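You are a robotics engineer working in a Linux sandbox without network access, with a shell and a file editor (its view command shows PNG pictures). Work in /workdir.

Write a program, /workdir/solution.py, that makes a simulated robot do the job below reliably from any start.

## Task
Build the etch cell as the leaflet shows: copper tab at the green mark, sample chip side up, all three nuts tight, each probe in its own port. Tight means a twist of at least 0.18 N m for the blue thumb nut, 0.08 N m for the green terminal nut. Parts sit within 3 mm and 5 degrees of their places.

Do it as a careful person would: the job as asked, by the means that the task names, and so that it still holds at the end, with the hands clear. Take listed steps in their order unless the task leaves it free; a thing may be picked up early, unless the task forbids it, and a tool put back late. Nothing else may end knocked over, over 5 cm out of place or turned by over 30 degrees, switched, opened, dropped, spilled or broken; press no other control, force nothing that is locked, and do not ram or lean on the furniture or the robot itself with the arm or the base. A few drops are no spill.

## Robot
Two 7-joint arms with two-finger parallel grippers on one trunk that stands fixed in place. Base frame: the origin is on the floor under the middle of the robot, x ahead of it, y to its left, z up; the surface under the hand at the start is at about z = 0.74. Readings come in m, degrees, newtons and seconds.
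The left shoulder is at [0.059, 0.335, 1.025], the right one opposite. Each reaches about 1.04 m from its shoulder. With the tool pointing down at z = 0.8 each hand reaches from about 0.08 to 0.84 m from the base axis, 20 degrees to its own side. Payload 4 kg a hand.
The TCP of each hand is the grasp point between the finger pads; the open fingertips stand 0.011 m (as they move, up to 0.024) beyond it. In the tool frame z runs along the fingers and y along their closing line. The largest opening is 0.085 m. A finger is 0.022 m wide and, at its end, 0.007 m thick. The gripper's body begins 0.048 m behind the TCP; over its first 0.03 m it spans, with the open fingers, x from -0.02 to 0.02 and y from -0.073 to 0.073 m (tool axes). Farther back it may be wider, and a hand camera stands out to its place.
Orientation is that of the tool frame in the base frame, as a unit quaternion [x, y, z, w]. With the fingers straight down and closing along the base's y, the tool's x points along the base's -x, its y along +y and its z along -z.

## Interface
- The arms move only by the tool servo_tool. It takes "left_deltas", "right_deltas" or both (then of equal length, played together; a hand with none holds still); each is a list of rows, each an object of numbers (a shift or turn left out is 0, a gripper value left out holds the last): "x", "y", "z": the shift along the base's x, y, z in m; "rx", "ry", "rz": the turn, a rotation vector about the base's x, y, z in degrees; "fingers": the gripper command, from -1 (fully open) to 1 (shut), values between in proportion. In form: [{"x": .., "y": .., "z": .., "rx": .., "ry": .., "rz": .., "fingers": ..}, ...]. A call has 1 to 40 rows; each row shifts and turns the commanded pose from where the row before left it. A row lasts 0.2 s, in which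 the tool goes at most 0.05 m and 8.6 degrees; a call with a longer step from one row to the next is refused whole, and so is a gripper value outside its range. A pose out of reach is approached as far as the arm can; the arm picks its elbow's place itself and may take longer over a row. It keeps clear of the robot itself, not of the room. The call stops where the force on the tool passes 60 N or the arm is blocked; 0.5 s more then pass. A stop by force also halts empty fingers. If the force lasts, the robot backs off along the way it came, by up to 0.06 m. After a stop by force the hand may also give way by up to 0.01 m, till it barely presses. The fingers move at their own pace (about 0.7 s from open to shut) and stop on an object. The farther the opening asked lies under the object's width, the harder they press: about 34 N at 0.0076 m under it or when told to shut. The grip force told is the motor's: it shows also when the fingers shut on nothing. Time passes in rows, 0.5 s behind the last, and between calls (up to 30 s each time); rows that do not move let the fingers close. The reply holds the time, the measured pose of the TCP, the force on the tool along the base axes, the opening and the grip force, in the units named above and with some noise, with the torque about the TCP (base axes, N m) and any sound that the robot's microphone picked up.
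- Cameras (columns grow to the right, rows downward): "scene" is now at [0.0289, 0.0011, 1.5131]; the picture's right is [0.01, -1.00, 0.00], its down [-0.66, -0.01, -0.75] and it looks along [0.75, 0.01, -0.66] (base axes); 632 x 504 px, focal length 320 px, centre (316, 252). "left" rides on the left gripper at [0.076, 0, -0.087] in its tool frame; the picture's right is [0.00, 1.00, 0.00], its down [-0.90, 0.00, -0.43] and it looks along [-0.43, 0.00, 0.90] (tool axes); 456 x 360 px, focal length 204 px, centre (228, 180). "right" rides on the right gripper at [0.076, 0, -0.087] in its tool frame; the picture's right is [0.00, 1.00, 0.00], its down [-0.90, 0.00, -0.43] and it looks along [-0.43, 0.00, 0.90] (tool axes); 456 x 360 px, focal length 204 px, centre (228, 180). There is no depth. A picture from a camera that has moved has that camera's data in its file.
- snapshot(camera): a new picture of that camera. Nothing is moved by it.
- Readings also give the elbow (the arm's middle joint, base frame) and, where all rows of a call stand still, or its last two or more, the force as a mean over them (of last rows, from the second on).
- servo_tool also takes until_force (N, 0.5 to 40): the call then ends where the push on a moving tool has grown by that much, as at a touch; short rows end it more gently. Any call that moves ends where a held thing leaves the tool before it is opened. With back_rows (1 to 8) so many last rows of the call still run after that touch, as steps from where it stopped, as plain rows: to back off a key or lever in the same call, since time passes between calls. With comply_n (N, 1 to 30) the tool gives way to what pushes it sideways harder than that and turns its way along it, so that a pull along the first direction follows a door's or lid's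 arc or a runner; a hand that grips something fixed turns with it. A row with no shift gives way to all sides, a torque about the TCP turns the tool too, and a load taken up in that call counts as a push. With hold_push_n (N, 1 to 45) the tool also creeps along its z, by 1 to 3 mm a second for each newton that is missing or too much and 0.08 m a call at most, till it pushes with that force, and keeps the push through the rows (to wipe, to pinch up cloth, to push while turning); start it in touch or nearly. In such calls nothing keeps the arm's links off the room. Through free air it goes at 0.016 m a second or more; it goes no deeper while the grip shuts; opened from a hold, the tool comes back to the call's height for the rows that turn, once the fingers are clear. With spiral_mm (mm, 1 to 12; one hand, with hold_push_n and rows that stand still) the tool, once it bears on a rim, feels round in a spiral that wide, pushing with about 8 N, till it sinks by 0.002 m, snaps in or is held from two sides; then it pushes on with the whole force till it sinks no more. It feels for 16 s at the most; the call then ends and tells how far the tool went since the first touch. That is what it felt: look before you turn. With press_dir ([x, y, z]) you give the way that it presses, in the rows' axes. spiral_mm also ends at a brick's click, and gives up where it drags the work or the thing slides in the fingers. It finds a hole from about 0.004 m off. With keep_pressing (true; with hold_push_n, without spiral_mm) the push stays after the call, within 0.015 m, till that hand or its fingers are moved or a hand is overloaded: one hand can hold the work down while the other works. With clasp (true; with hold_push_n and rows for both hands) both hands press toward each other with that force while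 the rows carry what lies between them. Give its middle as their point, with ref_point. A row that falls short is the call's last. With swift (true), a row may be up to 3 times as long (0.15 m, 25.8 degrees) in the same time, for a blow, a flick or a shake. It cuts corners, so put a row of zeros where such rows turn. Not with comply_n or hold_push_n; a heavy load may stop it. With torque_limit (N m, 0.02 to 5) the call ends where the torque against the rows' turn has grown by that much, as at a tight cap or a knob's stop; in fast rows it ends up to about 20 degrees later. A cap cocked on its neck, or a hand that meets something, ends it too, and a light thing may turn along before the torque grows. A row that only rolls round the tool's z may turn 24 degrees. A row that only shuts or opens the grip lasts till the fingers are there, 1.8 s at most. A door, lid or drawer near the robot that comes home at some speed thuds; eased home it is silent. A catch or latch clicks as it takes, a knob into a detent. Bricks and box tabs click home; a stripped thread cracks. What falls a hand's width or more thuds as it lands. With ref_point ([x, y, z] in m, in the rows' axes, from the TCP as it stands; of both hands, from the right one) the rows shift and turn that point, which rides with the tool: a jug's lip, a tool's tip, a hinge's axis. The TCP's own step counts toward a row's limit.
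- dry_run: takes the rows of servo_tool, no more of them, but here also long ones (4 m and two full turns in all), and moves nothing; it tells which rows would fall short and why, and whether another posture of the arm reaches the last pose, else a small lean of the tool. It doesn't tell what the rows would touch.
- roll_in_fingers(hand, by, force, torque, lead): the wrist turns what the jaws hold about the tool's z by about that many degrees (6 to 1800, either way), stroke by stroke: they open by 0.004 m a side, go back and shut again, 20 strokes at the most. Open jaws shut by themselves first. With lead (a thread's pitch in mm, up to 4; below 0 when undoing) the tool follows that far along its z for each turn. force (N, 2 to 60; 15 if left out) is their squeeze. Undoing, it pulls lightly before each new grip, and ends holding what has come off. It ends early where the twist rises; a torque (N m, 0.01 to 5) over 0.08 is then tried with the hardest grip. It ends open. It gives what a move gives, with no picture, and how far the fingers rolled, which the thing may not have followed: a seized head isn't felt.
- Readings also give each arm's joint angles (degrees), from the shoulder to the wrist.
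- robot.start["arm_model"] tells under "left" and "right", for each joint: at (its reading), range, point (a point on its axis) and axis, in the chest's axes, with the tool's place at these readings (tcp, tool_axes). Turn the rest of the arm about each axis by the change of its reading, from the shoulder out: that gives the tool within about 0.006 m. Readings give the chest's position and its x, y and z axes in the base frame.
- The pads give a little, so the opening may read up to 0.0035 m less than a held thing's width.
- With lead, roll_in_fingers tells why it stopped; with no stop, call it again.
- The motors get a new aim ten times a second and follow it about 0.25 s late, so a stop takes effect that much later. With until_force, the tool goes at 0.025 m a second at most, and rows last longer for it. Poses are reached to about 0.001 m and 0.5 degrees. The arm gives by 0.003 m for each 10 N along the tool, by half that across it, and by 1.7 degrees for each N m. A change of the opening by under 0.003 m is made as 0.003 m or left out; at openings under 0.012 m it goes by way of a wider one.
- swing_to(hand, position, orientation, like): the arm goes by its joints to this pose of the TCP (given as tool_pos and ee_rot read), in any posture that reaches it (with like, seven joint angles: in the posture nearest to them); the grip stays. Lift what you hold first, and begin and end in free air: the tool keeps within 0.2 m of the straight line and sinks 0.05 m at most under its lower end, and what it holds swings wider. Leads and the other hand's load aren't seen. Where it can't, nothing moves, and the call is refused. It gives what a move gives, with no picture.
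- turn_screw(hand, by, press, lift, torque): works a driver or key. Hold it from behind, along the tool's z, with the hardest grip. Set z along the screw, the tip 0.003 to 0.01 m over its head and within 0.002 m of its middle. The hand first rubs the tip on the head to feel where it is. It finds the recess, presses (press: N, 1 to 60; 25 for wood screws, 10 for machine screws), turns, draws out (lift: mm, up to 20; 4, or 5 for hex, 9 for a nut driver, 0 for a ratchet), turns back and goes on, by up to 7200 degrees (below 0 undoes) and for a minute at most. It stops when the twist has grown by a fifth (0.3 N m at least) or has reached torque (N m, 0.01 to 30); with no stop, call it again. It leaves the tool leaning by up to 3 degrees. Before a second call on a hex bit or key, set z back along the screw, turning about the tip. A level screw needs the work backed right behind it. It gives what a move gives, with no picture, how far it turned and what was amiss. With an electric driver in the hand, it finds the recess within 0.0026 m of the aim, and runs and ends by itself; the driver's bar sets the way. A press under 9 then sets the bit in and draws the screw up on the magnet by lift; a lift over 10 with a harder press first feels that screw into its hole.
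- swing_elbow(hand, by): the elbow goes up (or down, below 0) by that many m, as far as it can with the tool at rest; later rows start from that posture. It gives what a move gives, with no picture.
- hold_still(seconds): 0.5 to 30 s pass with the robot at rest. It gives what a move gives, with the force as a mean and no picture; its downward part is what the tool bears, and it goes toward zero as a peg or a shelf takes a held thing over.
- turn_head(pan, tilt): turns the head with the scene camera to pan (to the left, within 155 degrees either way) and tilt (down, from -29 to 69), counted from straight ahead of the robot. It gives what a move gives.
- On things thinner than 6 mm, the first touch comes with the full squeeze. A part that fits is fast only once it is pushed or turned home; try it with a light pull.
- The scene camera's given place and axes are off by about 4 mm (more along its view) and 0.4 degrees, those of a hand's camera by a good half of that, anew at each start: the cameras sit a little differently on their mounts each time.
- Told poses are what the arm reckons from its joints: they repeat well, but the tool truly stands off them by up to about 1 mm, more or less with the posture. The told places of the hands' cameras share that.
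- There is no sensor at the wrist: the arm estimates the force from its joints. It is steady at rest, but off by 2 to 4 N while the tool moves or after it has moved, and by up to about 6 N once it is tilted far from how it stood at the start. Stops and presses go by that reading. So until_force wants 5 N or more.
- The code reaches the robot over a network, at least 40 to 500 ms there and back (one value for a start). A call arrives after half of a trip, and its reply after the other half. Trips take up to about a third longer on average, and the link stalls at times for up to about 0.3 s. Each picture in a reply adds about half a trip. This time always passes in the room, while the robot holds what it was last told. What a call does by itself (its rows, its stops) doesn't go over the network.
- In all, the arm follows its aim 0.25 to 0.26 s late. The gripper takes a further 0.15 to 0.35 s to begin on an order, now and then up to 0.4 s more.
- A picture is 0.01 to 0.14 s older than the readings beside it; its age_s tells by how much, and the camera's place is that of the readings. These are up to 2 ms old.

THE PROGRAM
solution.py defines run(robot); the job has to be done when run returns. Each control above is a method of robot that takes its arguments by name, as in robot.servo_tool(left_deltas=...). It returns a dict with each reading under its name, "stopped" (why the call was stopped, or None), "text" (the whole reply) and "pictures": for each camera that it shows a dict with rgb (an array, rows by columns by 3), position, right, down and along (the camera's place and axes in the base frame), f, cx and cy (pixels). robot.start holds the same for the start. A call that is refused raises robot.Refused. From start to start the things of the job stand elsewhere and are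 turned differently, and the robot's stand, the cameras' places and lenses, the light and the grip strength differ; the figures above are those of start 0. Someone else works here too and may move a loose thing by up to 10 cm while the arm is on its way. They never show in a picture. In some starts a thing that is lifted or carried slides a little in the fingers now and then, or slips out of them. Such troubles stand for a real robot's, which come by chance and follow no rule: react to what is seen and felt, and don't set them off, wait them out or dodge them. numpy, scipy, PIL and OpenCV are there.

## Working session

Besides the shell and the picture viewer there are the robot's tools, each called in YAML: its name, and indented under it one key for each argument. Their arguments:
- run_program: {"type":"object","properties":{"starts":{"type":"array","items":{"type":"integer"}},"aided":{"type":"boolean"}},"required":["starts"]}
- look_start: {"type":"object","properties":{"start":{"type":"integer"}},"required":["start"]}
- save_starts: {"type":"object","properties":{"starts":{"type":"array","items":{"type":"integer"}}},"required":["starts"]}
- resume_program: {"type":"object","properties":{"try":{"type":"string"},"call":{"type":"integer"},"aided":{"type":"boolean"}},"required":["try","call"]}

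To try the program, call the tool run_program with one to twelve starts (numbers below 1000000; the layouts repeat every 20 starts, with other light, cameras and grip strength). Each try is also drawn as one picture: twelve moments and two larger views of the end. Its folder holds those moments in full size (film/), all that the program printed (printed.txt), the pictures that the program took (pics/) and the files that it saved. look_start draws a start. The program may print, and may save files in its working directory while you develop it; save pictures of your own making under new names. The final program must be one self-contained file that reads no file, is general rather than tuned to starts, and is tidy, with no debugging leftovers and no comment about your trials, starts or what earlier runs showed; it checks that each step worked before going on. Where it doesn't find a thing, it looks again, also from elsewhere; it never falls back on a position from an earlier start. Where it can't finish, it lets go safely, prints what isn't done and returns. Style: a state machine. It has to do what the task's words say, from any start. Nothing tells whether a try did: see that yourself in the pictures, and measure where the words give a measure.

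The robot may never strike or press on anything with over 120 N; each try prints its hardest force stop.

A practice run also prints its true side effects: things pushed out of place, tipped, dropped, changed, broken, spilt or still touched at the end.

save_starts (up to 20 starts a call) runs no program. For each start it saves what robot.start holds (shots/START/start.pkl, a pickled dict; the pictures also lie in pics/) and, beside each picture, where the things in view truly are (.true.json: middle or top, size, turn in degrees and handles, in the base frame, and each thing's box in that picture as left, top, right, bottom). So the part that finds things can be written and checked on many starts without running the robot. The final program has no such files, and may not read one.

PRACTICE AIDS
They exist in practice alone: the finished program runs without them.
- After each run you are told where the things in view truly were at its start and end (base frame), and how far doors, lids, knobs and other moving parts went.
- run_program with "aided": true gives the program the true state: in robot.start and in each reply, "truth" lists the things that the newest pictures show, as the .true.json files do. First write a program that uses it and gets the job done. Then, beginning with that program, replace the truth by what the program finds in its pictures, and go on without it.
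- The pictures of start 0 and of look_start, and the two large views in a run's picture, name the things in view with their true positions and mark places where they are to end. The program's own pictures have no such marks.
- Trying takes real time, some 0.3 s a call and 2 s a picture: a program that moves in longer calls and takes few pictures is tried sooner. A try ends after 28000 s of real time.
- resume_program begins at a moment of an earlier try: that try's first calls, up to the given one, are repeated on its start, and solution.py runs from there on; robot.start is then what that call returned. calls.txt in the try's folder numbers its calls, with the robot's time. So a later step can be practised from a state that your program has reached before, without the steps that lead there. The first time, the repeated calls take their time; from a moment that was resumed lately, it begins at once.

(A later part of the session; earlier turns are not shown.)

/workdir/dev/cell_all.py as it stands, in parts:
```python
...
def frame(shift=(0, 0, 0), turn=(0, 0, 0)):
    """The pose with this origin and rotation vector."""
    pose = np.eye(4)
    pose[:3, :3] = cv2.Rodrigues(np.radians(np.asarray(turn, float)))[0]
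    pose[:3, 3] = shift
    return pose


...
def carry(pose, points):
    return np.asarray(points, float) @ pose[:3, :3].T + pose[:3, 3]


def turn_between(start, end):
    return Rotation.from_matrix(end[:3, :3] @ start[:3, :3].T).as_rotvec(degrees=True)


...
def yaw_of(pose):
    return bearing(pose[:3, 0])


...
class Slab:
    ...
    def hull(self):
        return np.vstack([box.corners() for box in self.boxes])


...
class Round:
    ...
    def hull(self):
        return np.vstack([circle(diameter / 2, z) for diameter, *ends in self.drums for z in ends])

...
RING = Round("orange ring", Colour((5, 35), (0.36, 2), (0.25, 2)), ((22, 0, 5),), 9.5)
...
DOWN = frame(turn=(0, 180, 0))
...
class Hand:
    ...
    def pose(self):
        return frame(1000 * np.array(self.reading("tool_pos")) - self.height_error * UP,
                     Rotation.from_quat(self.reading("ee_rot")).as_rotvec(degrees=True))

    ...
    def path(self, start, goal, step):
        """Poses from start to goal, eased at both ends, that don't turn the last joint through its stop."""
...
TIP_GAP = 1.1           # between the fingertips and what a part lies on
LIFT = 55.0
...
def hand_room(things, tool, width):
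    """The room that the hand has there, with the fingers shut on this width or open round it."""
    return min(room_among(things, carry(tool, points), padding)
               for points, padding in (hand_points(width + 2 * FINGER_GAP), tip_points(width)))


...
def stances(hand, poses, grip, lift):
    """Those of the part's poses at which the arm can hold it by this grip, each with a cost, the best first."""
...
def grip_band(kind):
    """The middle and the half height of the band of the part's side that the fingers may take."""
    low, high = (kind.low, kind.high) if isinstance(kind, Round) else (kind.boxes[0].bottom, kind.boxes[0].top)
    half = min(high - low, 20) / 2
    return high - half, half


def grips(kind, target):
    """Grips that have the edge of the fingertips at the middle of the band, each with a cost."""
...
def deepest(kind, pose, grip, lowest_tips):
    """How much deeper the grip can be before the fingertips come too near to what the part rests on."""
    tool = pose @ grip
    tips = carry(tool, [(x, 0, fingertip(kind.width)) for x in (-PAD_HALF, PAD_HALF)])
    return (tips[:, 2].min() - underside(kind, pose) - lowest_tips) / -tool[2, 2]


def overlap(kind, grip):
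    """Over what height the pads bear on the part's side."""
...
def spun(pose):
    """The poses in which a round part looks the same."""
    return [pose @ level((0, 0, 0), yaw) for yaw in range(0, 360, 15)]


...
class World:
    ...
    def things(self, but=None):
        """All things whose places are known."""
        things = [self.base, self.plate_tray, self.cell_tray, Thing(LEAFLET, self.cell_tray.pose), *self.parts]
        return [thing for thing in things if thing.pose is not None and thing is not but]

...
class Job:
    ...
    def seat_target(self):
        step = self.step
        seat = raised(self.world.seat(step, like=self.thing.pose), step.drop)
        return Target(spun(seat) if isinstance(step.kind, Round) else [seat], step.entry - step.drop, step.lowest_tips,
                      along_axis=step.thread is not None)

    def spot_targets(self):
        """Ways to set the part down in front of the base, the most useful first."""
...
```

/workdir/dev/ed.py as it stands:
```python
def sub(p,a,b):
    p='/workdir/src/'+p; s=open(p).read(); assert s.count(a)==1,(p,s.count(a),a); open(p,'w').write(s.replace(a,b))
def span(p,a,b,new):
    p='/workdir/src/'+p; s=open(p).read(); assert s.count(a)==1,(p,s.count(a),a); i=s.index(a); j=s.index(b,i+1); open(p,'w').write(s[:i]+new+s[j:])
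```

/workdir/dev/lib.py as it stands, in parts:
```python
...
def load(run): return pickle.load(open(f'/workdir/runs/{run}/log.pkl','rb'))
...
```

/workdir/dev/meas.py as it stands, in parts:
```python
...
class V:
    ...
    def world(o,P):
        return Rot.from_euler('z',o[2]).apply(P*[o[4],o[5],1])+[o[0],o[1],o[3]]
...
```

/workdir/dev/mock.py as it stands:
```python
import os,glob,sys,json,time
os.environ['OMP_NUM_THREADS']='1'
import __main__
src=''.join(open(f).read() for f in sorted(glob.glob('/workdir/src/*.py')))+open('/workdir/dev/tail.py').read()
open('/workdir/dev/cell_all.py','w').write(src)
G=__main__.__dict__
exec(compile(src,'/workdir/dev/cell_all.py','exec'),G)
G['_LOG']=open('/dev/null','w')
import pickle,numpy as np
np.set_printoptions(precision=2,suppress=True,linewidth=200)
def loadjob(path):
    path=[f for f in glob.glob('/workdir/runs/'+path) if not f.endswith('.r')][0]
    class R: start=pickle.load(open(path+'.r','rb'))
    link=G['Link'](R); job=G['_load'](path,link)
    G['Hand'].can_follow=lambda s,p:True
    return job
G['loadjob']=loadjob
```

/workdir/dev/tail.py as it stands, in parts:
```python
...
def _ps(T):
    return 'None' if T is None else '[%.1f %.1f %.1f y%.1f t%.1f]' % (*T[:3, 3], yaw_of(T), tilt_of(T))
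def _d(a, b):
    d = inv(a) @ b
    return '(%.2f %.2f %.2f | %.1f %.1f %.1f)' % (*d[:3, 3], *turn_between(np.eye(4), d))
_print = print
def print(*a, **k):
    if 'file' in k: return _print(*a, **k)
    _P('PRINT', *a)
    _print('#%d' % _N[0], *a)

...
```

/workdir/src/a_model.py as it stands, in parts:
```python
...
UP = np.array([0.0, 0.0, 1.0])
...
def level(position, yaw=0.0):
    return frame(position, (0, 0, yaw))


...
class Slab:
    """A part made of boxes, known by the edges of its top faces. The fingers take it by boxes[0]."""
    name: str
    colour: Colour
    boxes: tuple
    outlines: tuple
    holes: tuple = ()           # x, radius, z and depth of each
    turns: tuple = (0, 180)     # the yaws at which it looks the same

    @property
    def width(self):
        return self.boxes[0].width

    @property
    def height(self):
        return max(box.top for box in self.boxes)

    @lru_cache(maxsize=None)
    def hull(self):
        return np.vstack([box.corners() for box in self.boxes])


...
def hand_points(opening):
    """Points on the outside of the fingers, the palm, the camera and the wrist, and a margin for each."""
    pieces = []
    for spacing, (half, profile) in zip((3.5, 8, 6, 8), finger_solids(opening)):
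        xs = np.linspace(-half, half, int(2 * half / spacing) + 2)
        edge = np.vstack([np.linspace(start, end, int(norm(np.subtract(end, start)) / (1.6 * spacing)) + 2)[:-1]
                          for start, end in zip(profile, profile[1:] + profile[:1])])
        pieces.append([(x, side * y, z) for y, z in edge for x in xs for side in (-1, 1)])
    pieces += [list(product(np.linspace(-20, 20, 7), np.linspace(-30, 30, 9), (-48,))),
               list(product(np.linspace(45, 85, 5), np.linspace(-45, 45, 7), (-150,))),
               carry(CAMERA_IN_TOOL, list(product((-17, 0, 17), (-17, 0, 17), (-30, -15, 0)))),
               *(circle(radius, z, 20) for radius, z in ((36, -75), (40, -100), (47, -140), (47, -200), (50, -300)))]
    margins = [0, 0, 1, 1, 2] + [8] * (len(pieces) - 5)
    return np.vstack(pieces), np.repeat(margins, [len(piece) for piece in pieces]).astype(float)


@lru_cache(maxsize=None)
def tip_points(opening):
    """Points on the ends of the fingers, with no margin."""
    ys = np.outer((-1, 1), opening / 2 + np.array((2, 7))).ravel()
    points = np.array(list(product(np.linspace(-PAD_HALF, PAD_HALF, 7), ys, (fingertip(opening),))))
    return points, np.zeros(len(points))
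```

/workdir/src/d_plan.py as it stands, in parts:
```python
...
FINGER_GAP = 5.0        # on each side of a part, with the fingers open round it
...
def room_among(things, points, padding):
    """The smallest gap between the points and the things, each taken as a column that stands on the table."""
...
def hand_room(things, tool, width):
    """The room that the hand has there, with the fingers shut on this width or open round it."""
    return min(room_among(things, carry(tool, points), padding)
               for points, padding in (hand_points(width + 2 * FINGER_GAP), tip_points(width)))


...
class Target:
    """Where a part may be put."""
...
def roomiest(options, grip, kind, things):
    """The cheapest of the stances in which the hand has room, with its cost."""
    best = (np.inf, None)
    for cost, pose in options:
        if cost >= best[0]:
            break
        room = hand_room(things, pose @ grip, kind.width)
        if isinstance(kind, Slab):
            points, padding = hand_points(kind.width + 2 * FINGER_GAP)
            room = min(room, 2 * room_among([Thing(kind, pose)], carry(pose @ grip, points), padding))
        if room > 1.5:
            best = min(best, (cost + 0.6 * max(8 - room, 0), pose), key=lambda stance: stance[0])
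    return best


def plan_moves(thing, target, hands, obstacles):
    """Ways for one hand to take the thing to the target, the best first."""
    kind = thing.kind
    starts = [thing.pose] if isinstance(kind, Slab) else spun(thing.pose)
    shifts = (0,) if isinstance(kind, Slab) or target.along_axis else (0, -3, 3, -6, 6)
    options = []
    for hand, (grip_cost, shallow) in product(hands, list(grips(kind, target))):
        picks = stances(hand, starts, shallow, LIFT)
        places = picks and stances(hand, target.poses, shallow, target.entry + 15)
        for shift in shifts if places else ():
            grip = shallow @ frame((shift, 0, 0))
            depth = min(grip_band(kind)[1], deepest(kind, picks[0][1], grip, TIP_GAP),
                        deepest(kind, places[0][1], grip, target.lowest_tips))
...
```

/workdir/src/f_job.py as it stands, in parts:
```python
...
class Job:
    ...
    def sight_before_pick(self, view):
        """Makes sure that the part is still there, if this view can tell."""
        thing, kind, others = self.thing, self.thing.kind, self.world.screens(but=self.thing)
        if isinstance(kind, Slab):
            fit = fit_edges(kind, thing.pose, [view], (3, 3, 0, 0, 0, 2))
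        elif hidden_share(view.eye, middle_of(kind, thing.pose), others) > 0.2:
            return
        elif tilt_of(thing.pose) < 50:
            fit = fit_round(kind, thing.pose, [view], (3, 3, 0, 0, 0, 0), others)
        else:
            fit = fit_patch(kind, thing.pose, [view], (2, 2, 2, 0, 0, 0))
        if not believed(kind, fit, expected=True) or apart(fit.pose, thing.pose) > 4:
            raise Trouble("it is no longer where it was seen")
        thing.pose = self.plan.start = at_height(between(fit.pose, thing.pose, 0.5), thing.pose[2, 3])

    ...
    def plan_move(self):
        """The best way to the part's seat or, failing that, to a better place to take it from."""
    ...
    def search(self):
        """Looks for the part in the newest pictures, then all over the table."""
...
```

View /workdir/pics/a.png

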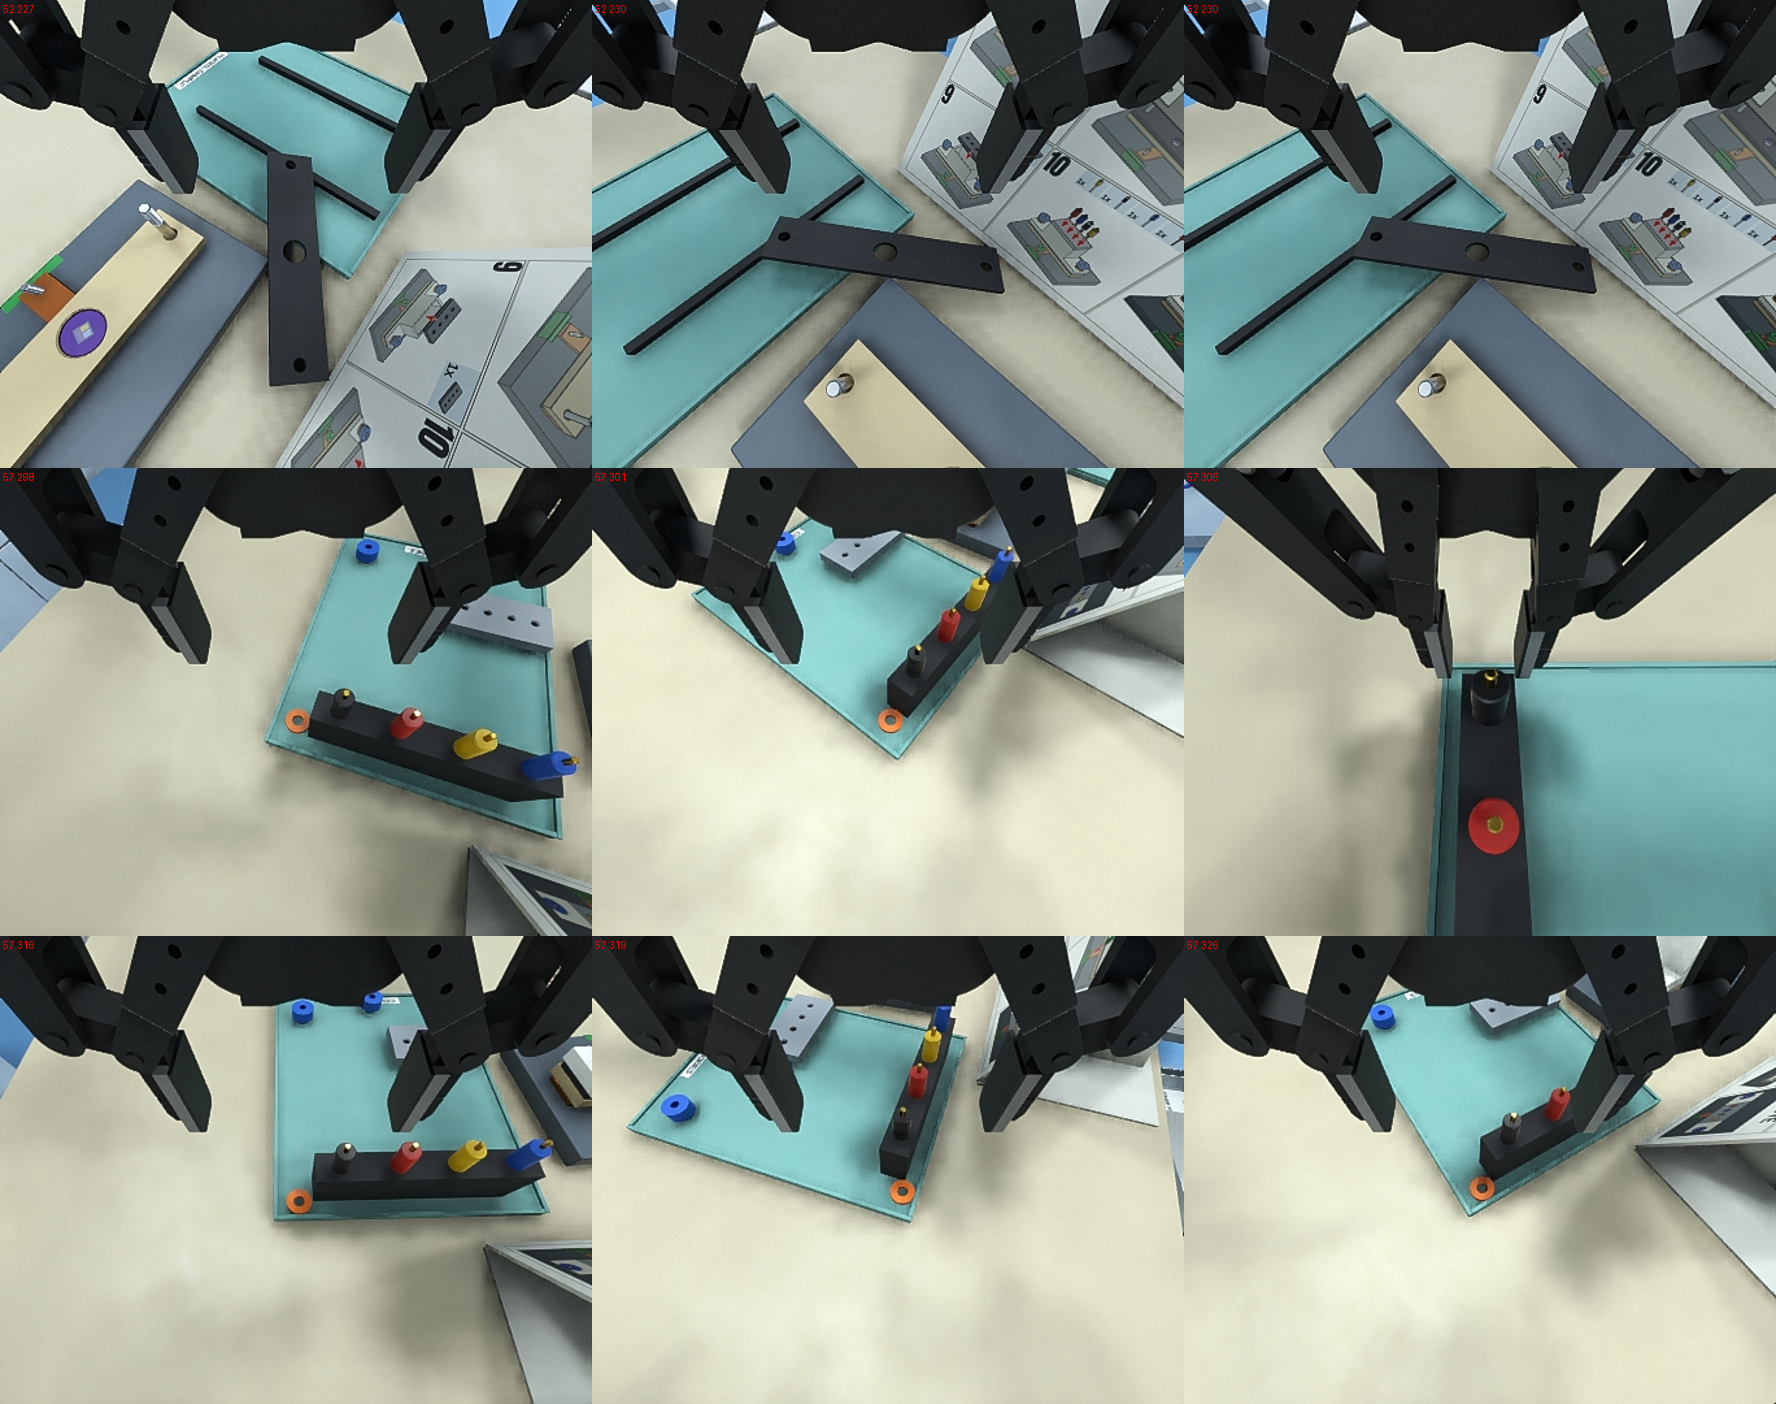

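```bash
cd /workdir/dev; grep -h -A1 "== PICK orange" ../runs/021_start*/log.txt | grep plan | cut -c1-130; cat > t23.py <<'EOF'
import mock
job=loadjob('021_start57/states/0301_CH*')
T=job.world.cell_tray.pose; _print(_ps(T), carry(inv(T),job.thing.pose[:3,3]))
job=loadjob('021_start57/states/0326_CH*'); _print(carry(inv(T),job.thing.pose[:3,3]))
for f in glob.glob('/workdir/runs/021_start50/states/*CHOOSE'):
    job=loadjob(f[14:]); 
    if job.thing.kind is RING: _print(f,carry(inv(job.world.cell_tray.pose),job.thing.pose[:3,3]))
EOF
sed -i '1a import glob' t23.py; python3 t23.py
```

```text
    plan right seat grip (-0.00 0.00 -24.74 | 0.0 0.0 0.0) take [596.6 -331.8 772.7 y-105.0 t0.0] leave [640.0 55.7 817.5 y-75.0 t
    plan right seat grip (-0.00 0.00 -24.74 | 0.0 0.0 0.0) take [599.7 -378.9 772.7 y-120.0 t0.0] leave [638.8 -116.8 818.1 y-90.0
    plan right seat grip (-2.02 0.00 -25.61 | 0.0 5.0 0.0) take [607.1 -343.5 773.6 y-120.0 t5.0] leave [666.4 54.4 818.6 y-90.0 t
    plan right seat grip (-0.00 0.00 -24.74 | 0.0 0.0 0.0) take [580.2 -394.7 772.7 y-90.0 t0.0] leave [667.4 -116.2 817.7 y-90.0 
    plan right seat grip (-0.00 0.00 -24.74 | 0.0 0.0 0.0) take [614.8 -366.7 772.7 y-120.0 t0.0] leave [654.8 47.4 817.8 y-75.0 t
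    plan right seat grip (-0.00 0.00 -24.74 | 0.0 0.0 0.0) take [668.2 -364.7 772.7 y-120.0 t0.0] leave [654.8 47.4 817.8 y-75.0 t
    plan right seat grip (-0.00 0.00 -24.74 | 0.0 0.0 0.0) take [486.6 -427.0 764.7 y-120.0 t0.0] leave [653.5 -125.0 818.2 y-90.0
    plan right seat grip (1.90 0.00 -26.29 | 0.0 10.0 0.0) take [526.1 -223.8 774.3 y-105.0 t10.0] leave [649.6 103.8 819.3 y-105.
    plan right seat grip (-0.00 0.00 -24.74 | 0.0 0.0 0.0) take [604.4 -342.6 772.7 y-90.0 t0.0] leave [639.1 -70.2 818.0 y-90.0 t
    plan right seat grip (-2.02 0.00 -25.61 | 0.0 5.0 0.0) take [573.8 -313.5 773.6 y-105.0 t5.0] leave [651.0 60.9 818.5 y-105.0 
    plan left seat grip (-0.00 0.00 -24.74 | 0.0 0.0 0.0) take [525.9 -93.7 764.7 y45.0 t0.0] leave [651.5 62.9 817.7 y90.0 t0.0]
    plan right seat grip (6.00 0.00 -24.74 | 0.0 0.0 0.0) take [600.4 -390.6 772.7 y-90.0 t0.0] leave [636.0 -103.1 818.1 y-90.0 t
    plan right seat grip (-0.00 0.00 -24.74 | 0.0 0.0 0.0) take [600.1 -325.8 772.7 y-105.0 t0.0] leave [645.0 61.0 817.8 y-90.0 t
    plan right seat grip (-0.00 0.00 -24.74 | 0.0 0.0 0.0) take [549.1 -311.3 772.7 y-105.0 t0.0] leave [645.0 61.0 817.8 y-90.0 t
    plan right seat grip (1.90 0.00 -26.29 | 0.0 10.0 0.0) take [808.4 -346.6 766.3 y180.0 t10.0] leave [633.5 -108.6 819.2 y-90.0
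    plan right seat grip (-0.00 0.00 -24.74 | 0.0 0.0 0.0) take [599.2 -380.5 772.7 y-120.0 t0.0] leave [647.6 16.2 817.9 y-75.0 t
    plan right seat grip (-6.00 0.00 -24.74 | 0.0 0.0 0.0) take [708.6 -482.5 764.7 y-90.0 t0.0] leave [650.1 -163.0 817.8 y-90.0 
    plan right seat grip (-0.00 0.00 -24.74 | 0.0 0.0 0.0) take [670.7 -267.5 772.7 y-105.0 t0.0] leave [650.1 -157.0 817.8 y-90.0
    plan right seat grip (1.90 0.00 -26.29 | 0.0 10.0 0.0) take [535.3 -237.9 774.3 y-105.0 t10.0] leave [680.8 54.4 819.4 y-90.0 
    plan right seat grip (-4.19 0.00 -26.29 | 0.0 10.0 0.0) take [760.5 -398.4 774.3 y-90.0 t10.0] leave [695.1 -124.0 819.5 y-90.
    plan right seat grip (2.56 0.00 -27.07 | 0.0 -20.0 0.0) take [626.1 -216.0 775.1 y-60.0 t20.0] leave [648.9 158.4 820.2 y-15.0
    plan right seat grip (-0.00 0.00 -26.74 | 0.0 0.0 0.0) take [763.6 -293.1 774.7 y-90.0 t0.0] leave [667.0 -14.0 819.9 y-75.0 t
    plan left seat grip (-0.00 0.00 -24.74 | 0.0 0.0 0.0) take [519.9 -168.3 772.7 y15.0 t0.0] leave [649.7 153.7 817.8 y90.0 t0.0
    plan right seat grip (-0.00 0.00 -24.74 | 0.0 0.0 0.0) take [607.0 -233.5 772.7 y-105.0 t0.0] leave [641.0 -17.8 817.6 y-90.0 
[640.7 -195.1 740.0 y-90.1 t0.0] [ 97.85 123.09   8.  ]
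[ 97.54 134.93   8.  ]
/workdir/runs/021_start50/states/0306_CHOOSE [ 99.87 119.     8.  ]
/workdir/runs/021_start50/states/0267_CHOOSE [ -55.02 -106.38    8.  ]
```

```bash
cd /workdir/dev; cat > t24.py <<'EOF'
import mock,glob,time
job=loadjob('021_start52/states/0230_CH*')
th=job.thing; k=th.kind; obs=job.world.things(but=th)
_print(_ps(th.pose),carry(th.pose,k.hull())[:4])
tg=job.spot_targets()
for hand in job.hands:
  for c,g in grips(k,tg[0]):
    st=stances(hand,[th.pose],g,LIFT)
    if not st: continue
    d=min(grip_band(k)[1],deepest(k,th.pose,g,TIP_GAP)); deep=g@frame((0,0,d)); tool=th.pose@deep
    rooms={o.kind.name:round(hand_room([o],tool,k.width),1) for o in obs if hand_room([o],tool,k.width)<8}
    if overlap(k,deep)>1.9: _print(hand.name,_d(DOWN,g),'ov %.1f'%overlap(k,deep),[len(stances(hand,t.poses,g,15)) for t in tg],rooms)
EOF
python3 t24.py | head -70
```

```text
[738.8 102.9 756.6 y128.8 t15.0] [[816.46  40.36 744.54]
 [693.81 192.68 757.63]
 [661.1  165.39 768.64]
 [783.75  13.07 755.55]]
left (16.65 0.00 -22.69 | 0.0 20.0 0.0) ov 3.7 [2, 2, 4] {'base': np.float64(0.0), 'plate tray': np.float64(0.9)}
left (15.78 0.00 -22.35 | 0.0 22.5 0.0) ov 3.7 [2, 2, 4] {'base': np.float64(0.0), 'plate tray': np.float64(1.0)}
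left (14.92 0.00 -21.97 | 0.0 25.0 0.0) ov 3.6 [2, 2, 4] {'base': np.float64(0.0), 'plate tray': np.float64(1.0)}
left (5.54 0.00 -22.99 | 0.0 17.5 0.0) ov 3.9 [2, 2, 4] {'base': np.float64(0.0), 'plate tray': np.float64(0.0)}
left (4.65 0.00 -22.69 | 0.0 20.0 0.0) ov 3.7 [2, 2, 4] {'base': np.float64(0.0), 'plate tray': np.float64(0.0)}
left (3.78 0.00 -22.35 | 0.0 22.5 0.0) ov 3.7 [2, 2, 4] {'base': np.float64(0.0), 'plate tray': np.float64(0.0)}
left (2.92 0.00 -21.97 | 0.0 25.0 0.0) ov 3.6 [2, 2, 4] {'base': np.float64(0.0), 'plate tray': np.float64(0.0)}
left (-5.56 0.00 -23.25 | 0.0 15.0 0.0) ov 4.0 [2, 2, 4] {'plate tray': np.float64(0.0)}
left (-6.46 0.00 -22.99 | 0.0 17.5 0.0) ov 3.9 [2, 2, 4] {'plate tray': np.float64(0.0)}
left (-7.35 0.00 -22.69 | 0.0 20.0 0.0) ov 3.7 [2, 2, 4] {'base': np.float64(6.6), 'plate tray': np.float64(0.0)}
left (-8.22 0.00 -22.35 | 0.0 22.5 0.0) ov 3.7 [2, 2, 4] {'base': np.float64(6.2), 'plate tray': np.float64(0.0)}
left (-9.08 0.00 -21.97 | 0.0 25.0 0.0) ov 3.6 [2, 2, 4] {'base': np.float64(5.9), 'plate tray': np.float64(0.0)}
left (-16.65 0.00 -23.47 | 0.0 12.5 0.0) ov 4.2 [2, 2, 4] {'plate tray': np.float64(4.5)}
left (-17.56 0.00 -23.25 | 0.0 15.0 0.0) ov 4.0 [2, 2, 4] {'plate tray': np.float64(0.0)}
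left (-18.46 0.00 -22.99 | 0.0 17.5 0.0) ov 3.9 [2, 2, 4] {'plate tray': np.float64(0.0)}
left (-19.35 0.00 -22.69 | 0.0 20.0 0.0) ov 3.7 [2, 2, 4] {'plate tray': np.float64(0.0)}
left (-20.22 0.00 -22.35 | 0.0 22.5 0.0) ov 3.7 [2, 2, 4] {'plate tray': np.float64(0.0)}
left (-21.08 0.00 -21.97 | 0.0 25.0 0.0) ov 3.6 [2, 2, 4] {'plate tray': np.float64(0.0)}
left (-28.65 0.00 -23.47 | 0.0 12.5 0.0) ov 4.2 [2, 2, 4] {}
left (-29.56 0.00 -23.25 | 0.0 15.0 0.0) ov 4.0 [2, 2, 4] {}
left (-30.46 0.00 -22.99 | 0.0 17.5 0.0) ov 3.9 [2, 2, 4] {}
left (-31.35 0.00 -22.69 | 0.0 20.0 0.0) ov 3.7 [2, 2, 4] {'plate tray': np.float64(0.0)}
left (-32.22 0.00 -22.35 | 0.0 22.5 0.0) ov 3.7 [2, 2, 4] {'plate tray': np.float64(0.0)}
left (-33.08 0.00 -21.97 | 0.0 25.0 0.0) ov 3.6 [2, 2, 4] {'plate tray': np.float64(0.0)}
```

```bash
cd /workdir; ls shots | head -30 | tr '\n' ' '; python3 - <<'EOF'
import json,glob,numpy as np
for s in (10,17):
    f=glob.glob('/workdir/shots/%d/pics/*scene*.true.json'%s)+glob.glob('/workdir/shots/%d/*scene*.true.json'%s)
    d=json.load(open(f[0])); d=d if isinstance(d,list) else d.get('things',d)
    for t in d:
        if any(k in json.dumps(t) for k in ('ring','tray','rack')): print(s,json.dumps(t)[:230])
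EOF
grep -A16 "NEXT_STEP copper" runs/021_start57/log.txt | grep "found.*\(tray\|ring\)"; cat dev/t15.py dev/t17.py
```

```text
0 1 10 11 12 13 14 15 16 17 18 19 2 3 4 5 6 7 8 9 10 {"name": "orange spacer ring", "centre": [0.76, -0.394, 0.75], "size": [0.022, 0.022, 0.005], "yaw": 8.0, "tilt": 0, "foot_top_z": [0.748, 0.753]}
10 {"name": "orange spacer ring", "centre": [0.534, -0.24, 0.75], "size": [0.022, 0.022, 0.005], "yaw": -158.0, "tilt": 0, "foot_top_z": [0.748, 0.753], "box": [404, 298, 411, 305]}
17 {"name": "orange spacer ring", "centre": [0.627, -0.218, 0.75], "size": [0.022, 0.022, 0.005], "yaw": -40.0, "tilt": 0, "foot_top_z": [0.748, 0.753]}
    found plate tray [640.5 347.1 740.0 y-91.4 t0.0]
    found cell tray [640.7 -195.1 740.0 y-90.1 t0.0]
    found orange ring [627.3 -218.2 748.0 y0.0 t0.0]
    found orange ring [763.1 -292.7 748.0 y0.0 t0.0]
from core import *
K={'purple':CHIP,'orange':RING,'blue':THUMB_NUT,'green':TERMINAL_NUT}
worst={}
for d in sorted(glob.glob('/workdir/runs/019_*'))[int(sys.argv[1])::2]:
    run=d.split('/')[-1]; M=meta(run)
    for ns,t in pickle.load(open(d+'/looks.pkl','rb')):
        kind=K[t['name'].split()[0]]; views=[getview(run,n,M) for n in ns]; c=1000*np.array(t['centre'])
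        pt=np.array([c[0]+3,c[1]-3,755]); t0=time.time()
        b=fit_any_way_up(kind,pt,views); t0=time.time()-t0
        e=carry(b.pose,(10 if kind is CHIP else kind.height)/2*UP)-c
        if t['tilt']>3 or tilt_of(b.pose)>1 or b.quality<.9 or norm(e[:2])>1.2:
            s=fit_standing(kind,pt,views,())
            print(run[-3:],ns[0],kind.name[:8],'true tilt %d yaw %d'%(t['tilt'],t['yaw']),'| q%.3f tilt %.0f brg %.0f err'%(b.quality,tilt_of(b.pose),bearing(b.pose[:3,2])),np.round(e,1),'standing q%.2f t%.0f'%(s.quality,tilt_of(s.pose)),'%.1fs'%t0)
import mock,glob,os,pickle,sys,time
K={'purple':CHIP,'orange':RING,'blue':THUMB_NUT,'green':TERMINAL_NUT}
for d in sorted(glob.glob('/workdir/runs/019_*'))[int(sys.argv[1])::2]:
    run=d.split('/')[-1]
    for ns,t in pickle.load(open(d+'/looks.pkl','rb')):
        kind=K[t['name'].split()[0]]; c=1000*np.array(t['centre'])
        if t['tilt']<3 and not(kind is RING and (c[2]<745 or c[0]>700)): continue
        job=loadjob(run+'/states/*NEXT_STEP'); W=job.world
        M=pickle.load(open(d+'/meta.pkl','rb')); views=[_view(d,n,M['mounts'][M['meta'][n][0]]) for n in ns]
        i=next(i for i,s in enumerate(STEPS) if s.kind is kind)
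        for j in range(i): W.parts[j].pose=W.seat(STEPS[j]); W.parts[j].seated=True
        cands=[p for p in W.parts if p.kind is kind]
        th=min(cands,key=lambda p:1e3 if p.pose is None else (norm(p.pose[:3,3]-c) if norm(p.pose[:3,3]-c)<30 else 1e4))
        job.thing,job.step=th,STEPS[i]; job.hand=min(job.hands,key=lambda h:norm(h.shoulder-c))
        f=W.fit(th,centred_at(kind,c),views); th.pose=f.pose; out=[]; t0=time.time()
        for k in range(5):
            try: p,seat=job.plan_move()
            except Trouble as e: out.append('NO WAY'); break
            tl=lambda T:'%.0f'%tilt_of(T@p.grip@DOWN)
            out.append('%s:%s>%s(t%s>%s ov%.1f)'%(p.hand.name[0],'%.0f'%tilt_of(p.start),'seat' if seat else '%.0f'%tilt_of(p.goal),tl(p.start),tl(p.goal),overlap(kind,p.grip)))
            if seat: break
            th.pose=p.goal; job.hand=p.hand
        _print(run[-3:],kind.name[:6],c[:2],'brg %.0f q%.2f'%(bearing(f.pose[:3,2]),f.quality),*out,'%.0fs'%(time.time()-t0))
```

```bash
cd /workdir/dev; python3 - <<'EOF'
from ed import *
span('a_model.py','''

@lru_cache(maxsize=None)
def tip_points''','np.zeros(len(points))','')
sub('a_model.py','''astype(float)
np.zeros(len(points))
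''','''astype(float)
''')
sub('d_plan.py','''    return min(room_among(things, carry(tool, points), padding)
               for points, padding in (hand_points(width + 2 * FINGER_GAP), tip_points(width)))''','''    return min(room_among(things, carry(tool, points), padding) for points, padding in map(hand_points, (width, width + 2 * FINGER_GAP)))''')
sub('d_plan.py','''        if room > 1.5:
            best = min(best, (cost + 0.6 * max(8 - room, 0), pose), key=lambda stance: stance[0])''','''        if room > 0.5:
            best = min(best, (cost + 0.6 * max(8 - room, 0) + 8 * max(1.8 - room, 0), pose), key=lambda stance: stance[0])''')
sub('d_plan.py','(0, -3, 3, -6, 6)','(0, -3, 3, -5, 5, -7, 7)')
sub('f_job.py','''        if isinstance(kind, Slab):
            return [Target([upright @ level((0, 0, 0), turn + side * off) for turn in kind.turns for side in (-1, 1)])
                    for off in (0, 45, 90)]''','''        if isinstance(kind, Slab):      # a slanting grip, whose fingertips stand out under the slab, has to let go early
            return [Target([upright @ level(gap * UP, turn + side * off) for turn in kind.turns for side in (-1, 1)],
                           lowest_tips=TIP_GAP - gap) for gap in (0, 4) for off in (0, 45, 90)]''')
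EOF
tail -12 ../src/a_model.py
cat > t25.py <<'EOF'
# replans at CHOOSE states: t25.py GLOB... ; prints old and new plan
import mock,glob,sys,time,re,os
for g in sys.argv[1:]:
  for f in sorted(glob.glob('/workdir/runs/'+g)):
    if f.endswith('.r'): continue
    job=loadjob(f[14:]); t0=time.time(); n=int(os.path.basename(f)[:4]); L=open(os.path.dirname(f)+'/../log.txt').read()
    m=re.search(r'== CHOOSE [^\n]* call %d real \d+\n(?:  #[^\n]*\n)*== PICK[^\n]*\n    plan (\w+) (\w+) grip (\([^)]*\))'%n,L); old=m and (m[1],m[2],m[3])
    try:
        p,seat=job.plan_move(); k=job.thing.kind; new=(p.hand.name,'seat' if seat else 'spot',_d(DOWN,p.grip))
        s='%s %s %s ov %.1f room %.1f take %s'%(*new,overlap(k,p.grip),hand_room(job.world.things(but=job.thing),p.start@p.grip,k.width),_ps(p.start@p.grip@DOWN))
    except Trouble as e: new=None; s='NO WAY'
    if new!=old or len(sys.argv)<4 and '*' not in g[:-1] or time.time()-t0>8: _print(f[-24:],job.thing.kind.name[:8],s,'%.1fs'%(time.time()-t0),'| was',old)
EOF
python3 t25.py '021_start52/states/0230_CH*' '021_start57/states/0301_CH*';  python3 t25.py '021_start57/states/0326_CH*' '021_start50/states/0306_CH*'
```

```text
    pieces = []
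    for spacing, (half, profile) in zip((3.5, 8, 6, 8), finger_solids(opening)):
        xs = np.linspace(-half, half, int(2 * half / spacing) + 2)
        edge = np.vstack([np.linspace(start, end, int(norm(np.subtract(end, start)) / (1.6 * spacing)) + 2)[:-1]
                          for start, end in zip(profile, profile[1:] + profile[:1])])
        pieces.append([(x, side * y, z) for y, z in edge for x in xs for side in (-1, 1)])
    pieces += [list(product(np.linspace(-20, 20, 7), np.linspace(-30, 30, 9), (-48,))),
               list(product(np.linspace(45, 85, 5), np.linspace(-45, 45, 7), (-150,))),
               carry(CAMERA_IN_TOOL, list(product((-17, 0, 17), (-17, 0, 17), (-30, -15, 0)))),
               *(circle(radius, z, 20) for radius, z in ((36, -75), (40, -100), (47, -140), (47, -200), (50, -300)))]
    margins = [0, 0, 1, 1, 2] + [8] * (len(pieces) - 5)
    return np.vstack(pieces), np.repeat(margins, [len(piece) for piece in pieces]).astype(float)
art52/states/0230_CHOOSE black se left spot (-29.80 0.00 -20.90 | 0.0 17.5 0.0) ov 3.7 room 20.0 take [725.1 128.3 778.8 y133.3 t19.7] 0.4s | was None
art57/states/0301_CHOOSE orange r NO WAY 3.0s | was ('right', 'seat', '(-0.00 0.00 -26.74 | 0.0 0.0 0.0)')
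art57/states/0326_CHOOSE orange r NO WAY 1.7s | was None
art50/states/0306_CHOOSE orange r right seat (-4.19 0.00 -26.29 | 0.0 10.0 0.0) ov 2.0 room 3.7 take [760.5 -398.4 774.3 y-90.0 t10.0] 1.5s | was ('right', 'seat', '(-4.19 0.00 -26.29 | 0.0 10.0 0.0)')
```

```bash
cd /workdir/dev; cat > t26.py <<'EOF'
import mock,glob,time
job=loadjob('021_start57/states/0301_CH*')
th=job.thing; k=th.kind; obs=job.world.things(but=th); hand=job.hands[1]; tg=job.seat_target()
T=job.world.cell_tray.pose
for c,g in grips(k,tg):
    pitch=turn_between(DOWN,g)[1]
    if abs(pitch)>21: continue
    st=stances(hand,spun(th.pose),g,LIFT)
    for sh in (0,-3,3,-5,5,-7,7):
      for _,pose in st:
        grip=g@frame((sh,0,0)); d=min(grip_band(k)[1],deepest(k,pose,grip,TIP_GAP)); deep=grip@frame((0,0,d)); tool=pose@deep
        if abs((yaw_of(tool)+90)%180)>1 and abs((yaw_of(tool)+90)%180)<179: continue
        r=[]
        for w in (22,32):
            P,m=hand_points(w); Q=carry(tool,P); r.append(round(room_among(obs,Q,m),1))
            bad=[i for i in range(len(P)) if room_among(obs,Q[i:i+1],m[i:i+1])<.5]
            r.append([tuple(np.round(P[i]).astype(int).tolist()) for i in bad[:2]])
        if overlap(k,deep)>1.5: _print('pitch %.0f sh %d yaw %.0f ov %.1f'%(pitch,sh,yaw_of(tool@DOWN),overlap(k,deep)),r)
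EOF
python3 t26.py | sed 's/np.float64//g'
```

```text
pitch -20 sh -5 yaw 90 ov 1.8 [(0.0), [(-11, -11, 24), (-11, 11, 24)], (0.0), [(8, -23, 23), (11, -23, 23)]]
pitch -20 sh -7 yaw 90 ov 2.5 [(0.0), [(-11, -11, 24), (-11, 11, 24)], (0.0), [(8, -23, 23), (11, -23, 23)]]
pitch -15 sh -3 yaw 90 ov 1.8 [(0.0), [(-11, -11, 24), (-11, 11, 24)], (0.0), [(5, -23, 23), (8, -23, 23)]]
pitch -15 sh -5 yaw 90 ov 2.3 [(0.0), [(-11, -11, 24), (-11, 11, 24)], (0.0), [(5, -23, 23), (8, -23, 23)]]
pitch -15 sh -7 yaw 90 ov 2.9 [(0.0), [(-11, -11, 24), (-11, 11, 24)], (0.0), [(5, -23, 23), (8, -23, 23)]]
pitch -10 sh 0 yaw -90 ov 2.0 [(-6.7), [(8, -11, -14), (8, 11, -14)], (-6.7), [(2, 23, 23), (5, 23, 23)]]
pitch -10 sh 0 yaw 90 ov 2.0 [(2.1), [], (0.0), [(2, -23, 23), (5, -23, 23)]]
pitch -10 sh -3 yaw -90 ov 2.5 [(-5.5), [(11, -11, -14), (11, 11, -14)], (-5.5), [(2, 23, 23), (5, 23, 23)]]
pitch -10 sh -3 yaw 90 ov 2.5 [(0.0), [(-11, -11, 24), (-11, 11, 24)], (0.0), [(2, -23, 23), (5, -23, 23)]]
pitch -10 sh -5 yaw -90 ov 2.8 [(-3.8), [(11, -11, -14), (11, 11, -14)], (-3.8), [(2, 23, 23), (5, 23, 23)]]
pitch -10 sh -5 yaw 90 ov 2.8 [(0.0), [(-11, -11, 24), (-11, 11, 24)], (0.0), [(2, -23, 23), (5, -23, 23)]]
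pitch -10 sh -7 yaw -90 ov 3.2 [(-1.9), [(14, -12, -18), (14, 12, -18)], (-1.9), [(2, 23, 23), (5, 23, 23)]]
pitch -10 sh -7 yaw 90 ov 3.2 [(-1.0), [(-11, -11, 24), (-11, 11, 24)], (0.0), [(2, -23, 23), (5, -23, 23)]]
pitch -5 sh 0 yaw -90 ov 3.0 [(-2.9), [(11, -11, -14), (11, 11, -14)], (-2.9), [(-8, 23, 23), (-5, 23, 23)]]
pitch -5 sh -3 yaw -90 ov 3.2 [(-1.0), [(14, -12, -18), (14, 12, -18)], (0.0), [(-8, 23, 23), (-5, 23, 23)]]
pitch -5 sh 3 yaw -90 ov 2.7 [(-5.5), [(11, -11, 24), (11, 11, 24)], (-5.5), [(-8, 23, 23), (-5, 23, 23)]]
pitch -5 sh -5 yaw -90 ov 3.4 [(-1.0), [(14, -12, -18), (14, 12, -18)], (0.0), [(-8, 23, 23), (-5, 23, 23)]]
pitch -5 sh 5 yaw -90 ov 2.5 [(-6.7), [(8, -11, 24), (8, 11, 24)], (-6.7), [(-8, 23, 23), (-5, 23, 23)]]
pitch -5 sh -7 yaw -90 ov 3.5 [(-1.0), [(-11, -11, 24), (-11, 11, 24)], (0.0), [(-8, 23, 23), (-5, 23, 23)]]
pitch -5 sh 7 yaw -90 ov 2.3 [(-6.4), [(8, -11, 24), (8, 11, 24)], (-6.4), [(-8, 23, 23), (-5, 23, 23)]]
pitch 0 sh 0 yaw -90 ov 3.9 [(-1.0), [(14, -12, -18), (14, 12, -18)], (0.0), [(-11, 23, 23), (-8, 23, 23)]]
pitch 0 sh -3 yaw -90 ov 3.9 [(-1.0), [(20, -12, -18), (20, 12, -18)], (0.0), [(-11, 23, 23), (-8, 23, 23)]]
pitch 0 sh 3 yaw -90 ov 3.9 [(-1.0), [(11, -11, 24), (11, 11, 24)], (0.0), [(-11, 23, 23), (-8, 23, 23)]]
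pitch 0 sh -5 yaw -90 ov 3.9 [(-1.0), [(20, -12, -18), (20, 12, -18)], (0.0), [(-11, 23, 23), (-8, 23, 23)]]
pitch 0 sh 5 yaw -90 ov 3.9 [(-1.8), [(8, -11, 24), (8, 11, 24)], (-1.8), [(-11, 23, 23), (-8, 23, 23)]]
pitch 0 sh -7 yaw -90 ov 3.9 [(-0.7), [(-11, -11, 24), (-11, 11, 24)], (0.0), [(-11, -16, 23), (-11, 16, 23)]]
pitch 0 sh 7 yaw -90 ov 3.9 [(-3.7), [(8, -11, 24), (8, 11, 24)], (-3.7), [(-11, 23, 23), (-8, 23, 23)]]
pitch 5 sh 0 yaw -90 ov 3.0 [(-1.0), [(20, -12, -18), (20, 12, -18)], (0.0), [(-11, 23, 23), (-8, 23, 23)]]
pitch 5 sh -3 yaw -90 ov 2.7 [(-0.9), [(20, -12, -18), (20, 12, -18)], (0.0), [(-11, 23, 23), (-8, 23, 23)]]
pitch 5 sh 3 yaw -90 ov 3.2 [(-1.0), [(11, -11, 24), (11, 11, 24)], (0.0), [(-11, 23, 23), (-8, 23, 23)]]
pitch 5 sh -5 yaw -90 ov 2.5 [(1.0), [], (0.0), [(-11, 23, 23), (-8, 23, 23)]]
pitch 5 sh 5 yaw -90 ov 3.4 [(-1.0), [(8, -11, 24), (8, 11, 24)], (0.0), [(-11, 23, 23), (-8, 23, 23)]]
pitch 5 sh -7 yaw -90 ov 2.3 [(0.2), [(-11, -11, 24), (-11, 11, 24)], (0.0), [(-11, -16, 23), (-11, 16, 23)]]
pitch 5 sh 7 yaw -90 ov 3.5 [(-1.0), [(8, -11, 24), (8, 11, 24)], (0.0), [(-11, 23, 23), (-8, 23, 23)]]
pitch 10 sh 0 yaw -90 ov 2.0 [(2.1), [], (0.0), [(-11, 23, 23), (-8, 23, 23)]]
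pitch 10 sh 3 yaw -90 ov 2.5 [(0.0), [(11, -11, 24), (11, 11, 24)], (0.0), [(-11, 23, 23), (-8, 23, 23)]]
pitch 10 sh 5 yaw -90 ov 2.8 [(0.0), [(8, -11, 24), (8, 11, 24)], (0.0), [(-11, 23, 23), (-8, 23, 23)]]
pitch 10 sh 7 yaw -90 ov 3.2 [(-1.0), [(8, -11, 24), (8, 11, 24)], (0.0), [(-11, 23, 23), (-8, 23, 23)]]
pitch 15 sh 3 yaw -90 ov 1.8 [(0.0), [(11, -11, 24), (11, 11, 24)], (0.0), [(-11, 23, 23), (-8, 23, 23)]]
pitch 15 sh 5 yaw -90 ov 2.3 [(0.0), [(8, -11, 24), (8, 11, 24)], (0.0), [(-11, 23, 23), (-8, 23, 23)]]
pitch 15 sh 7 yaw -90 ov 2.9 [(0.0), [(8, -11, 24), (8, 11, 24)], (0.0), [(-11, 23, 23), (-8, 23, 23)]]
pitch 20 sh 5 yaw -90 ov 1.8 [(0.0), [(11, -11, 24), (11, 11, 24)], (0.0), [(-11, 23, 23), (-8, 23, 23)]]
pitch 20 sh 7 yaw -90 ov 2.5 [(0.0), [(8, -11, 24), (8, 11, 24)], (0.0), [(-11, 23, 23), (-8, 23, 23)]]
```

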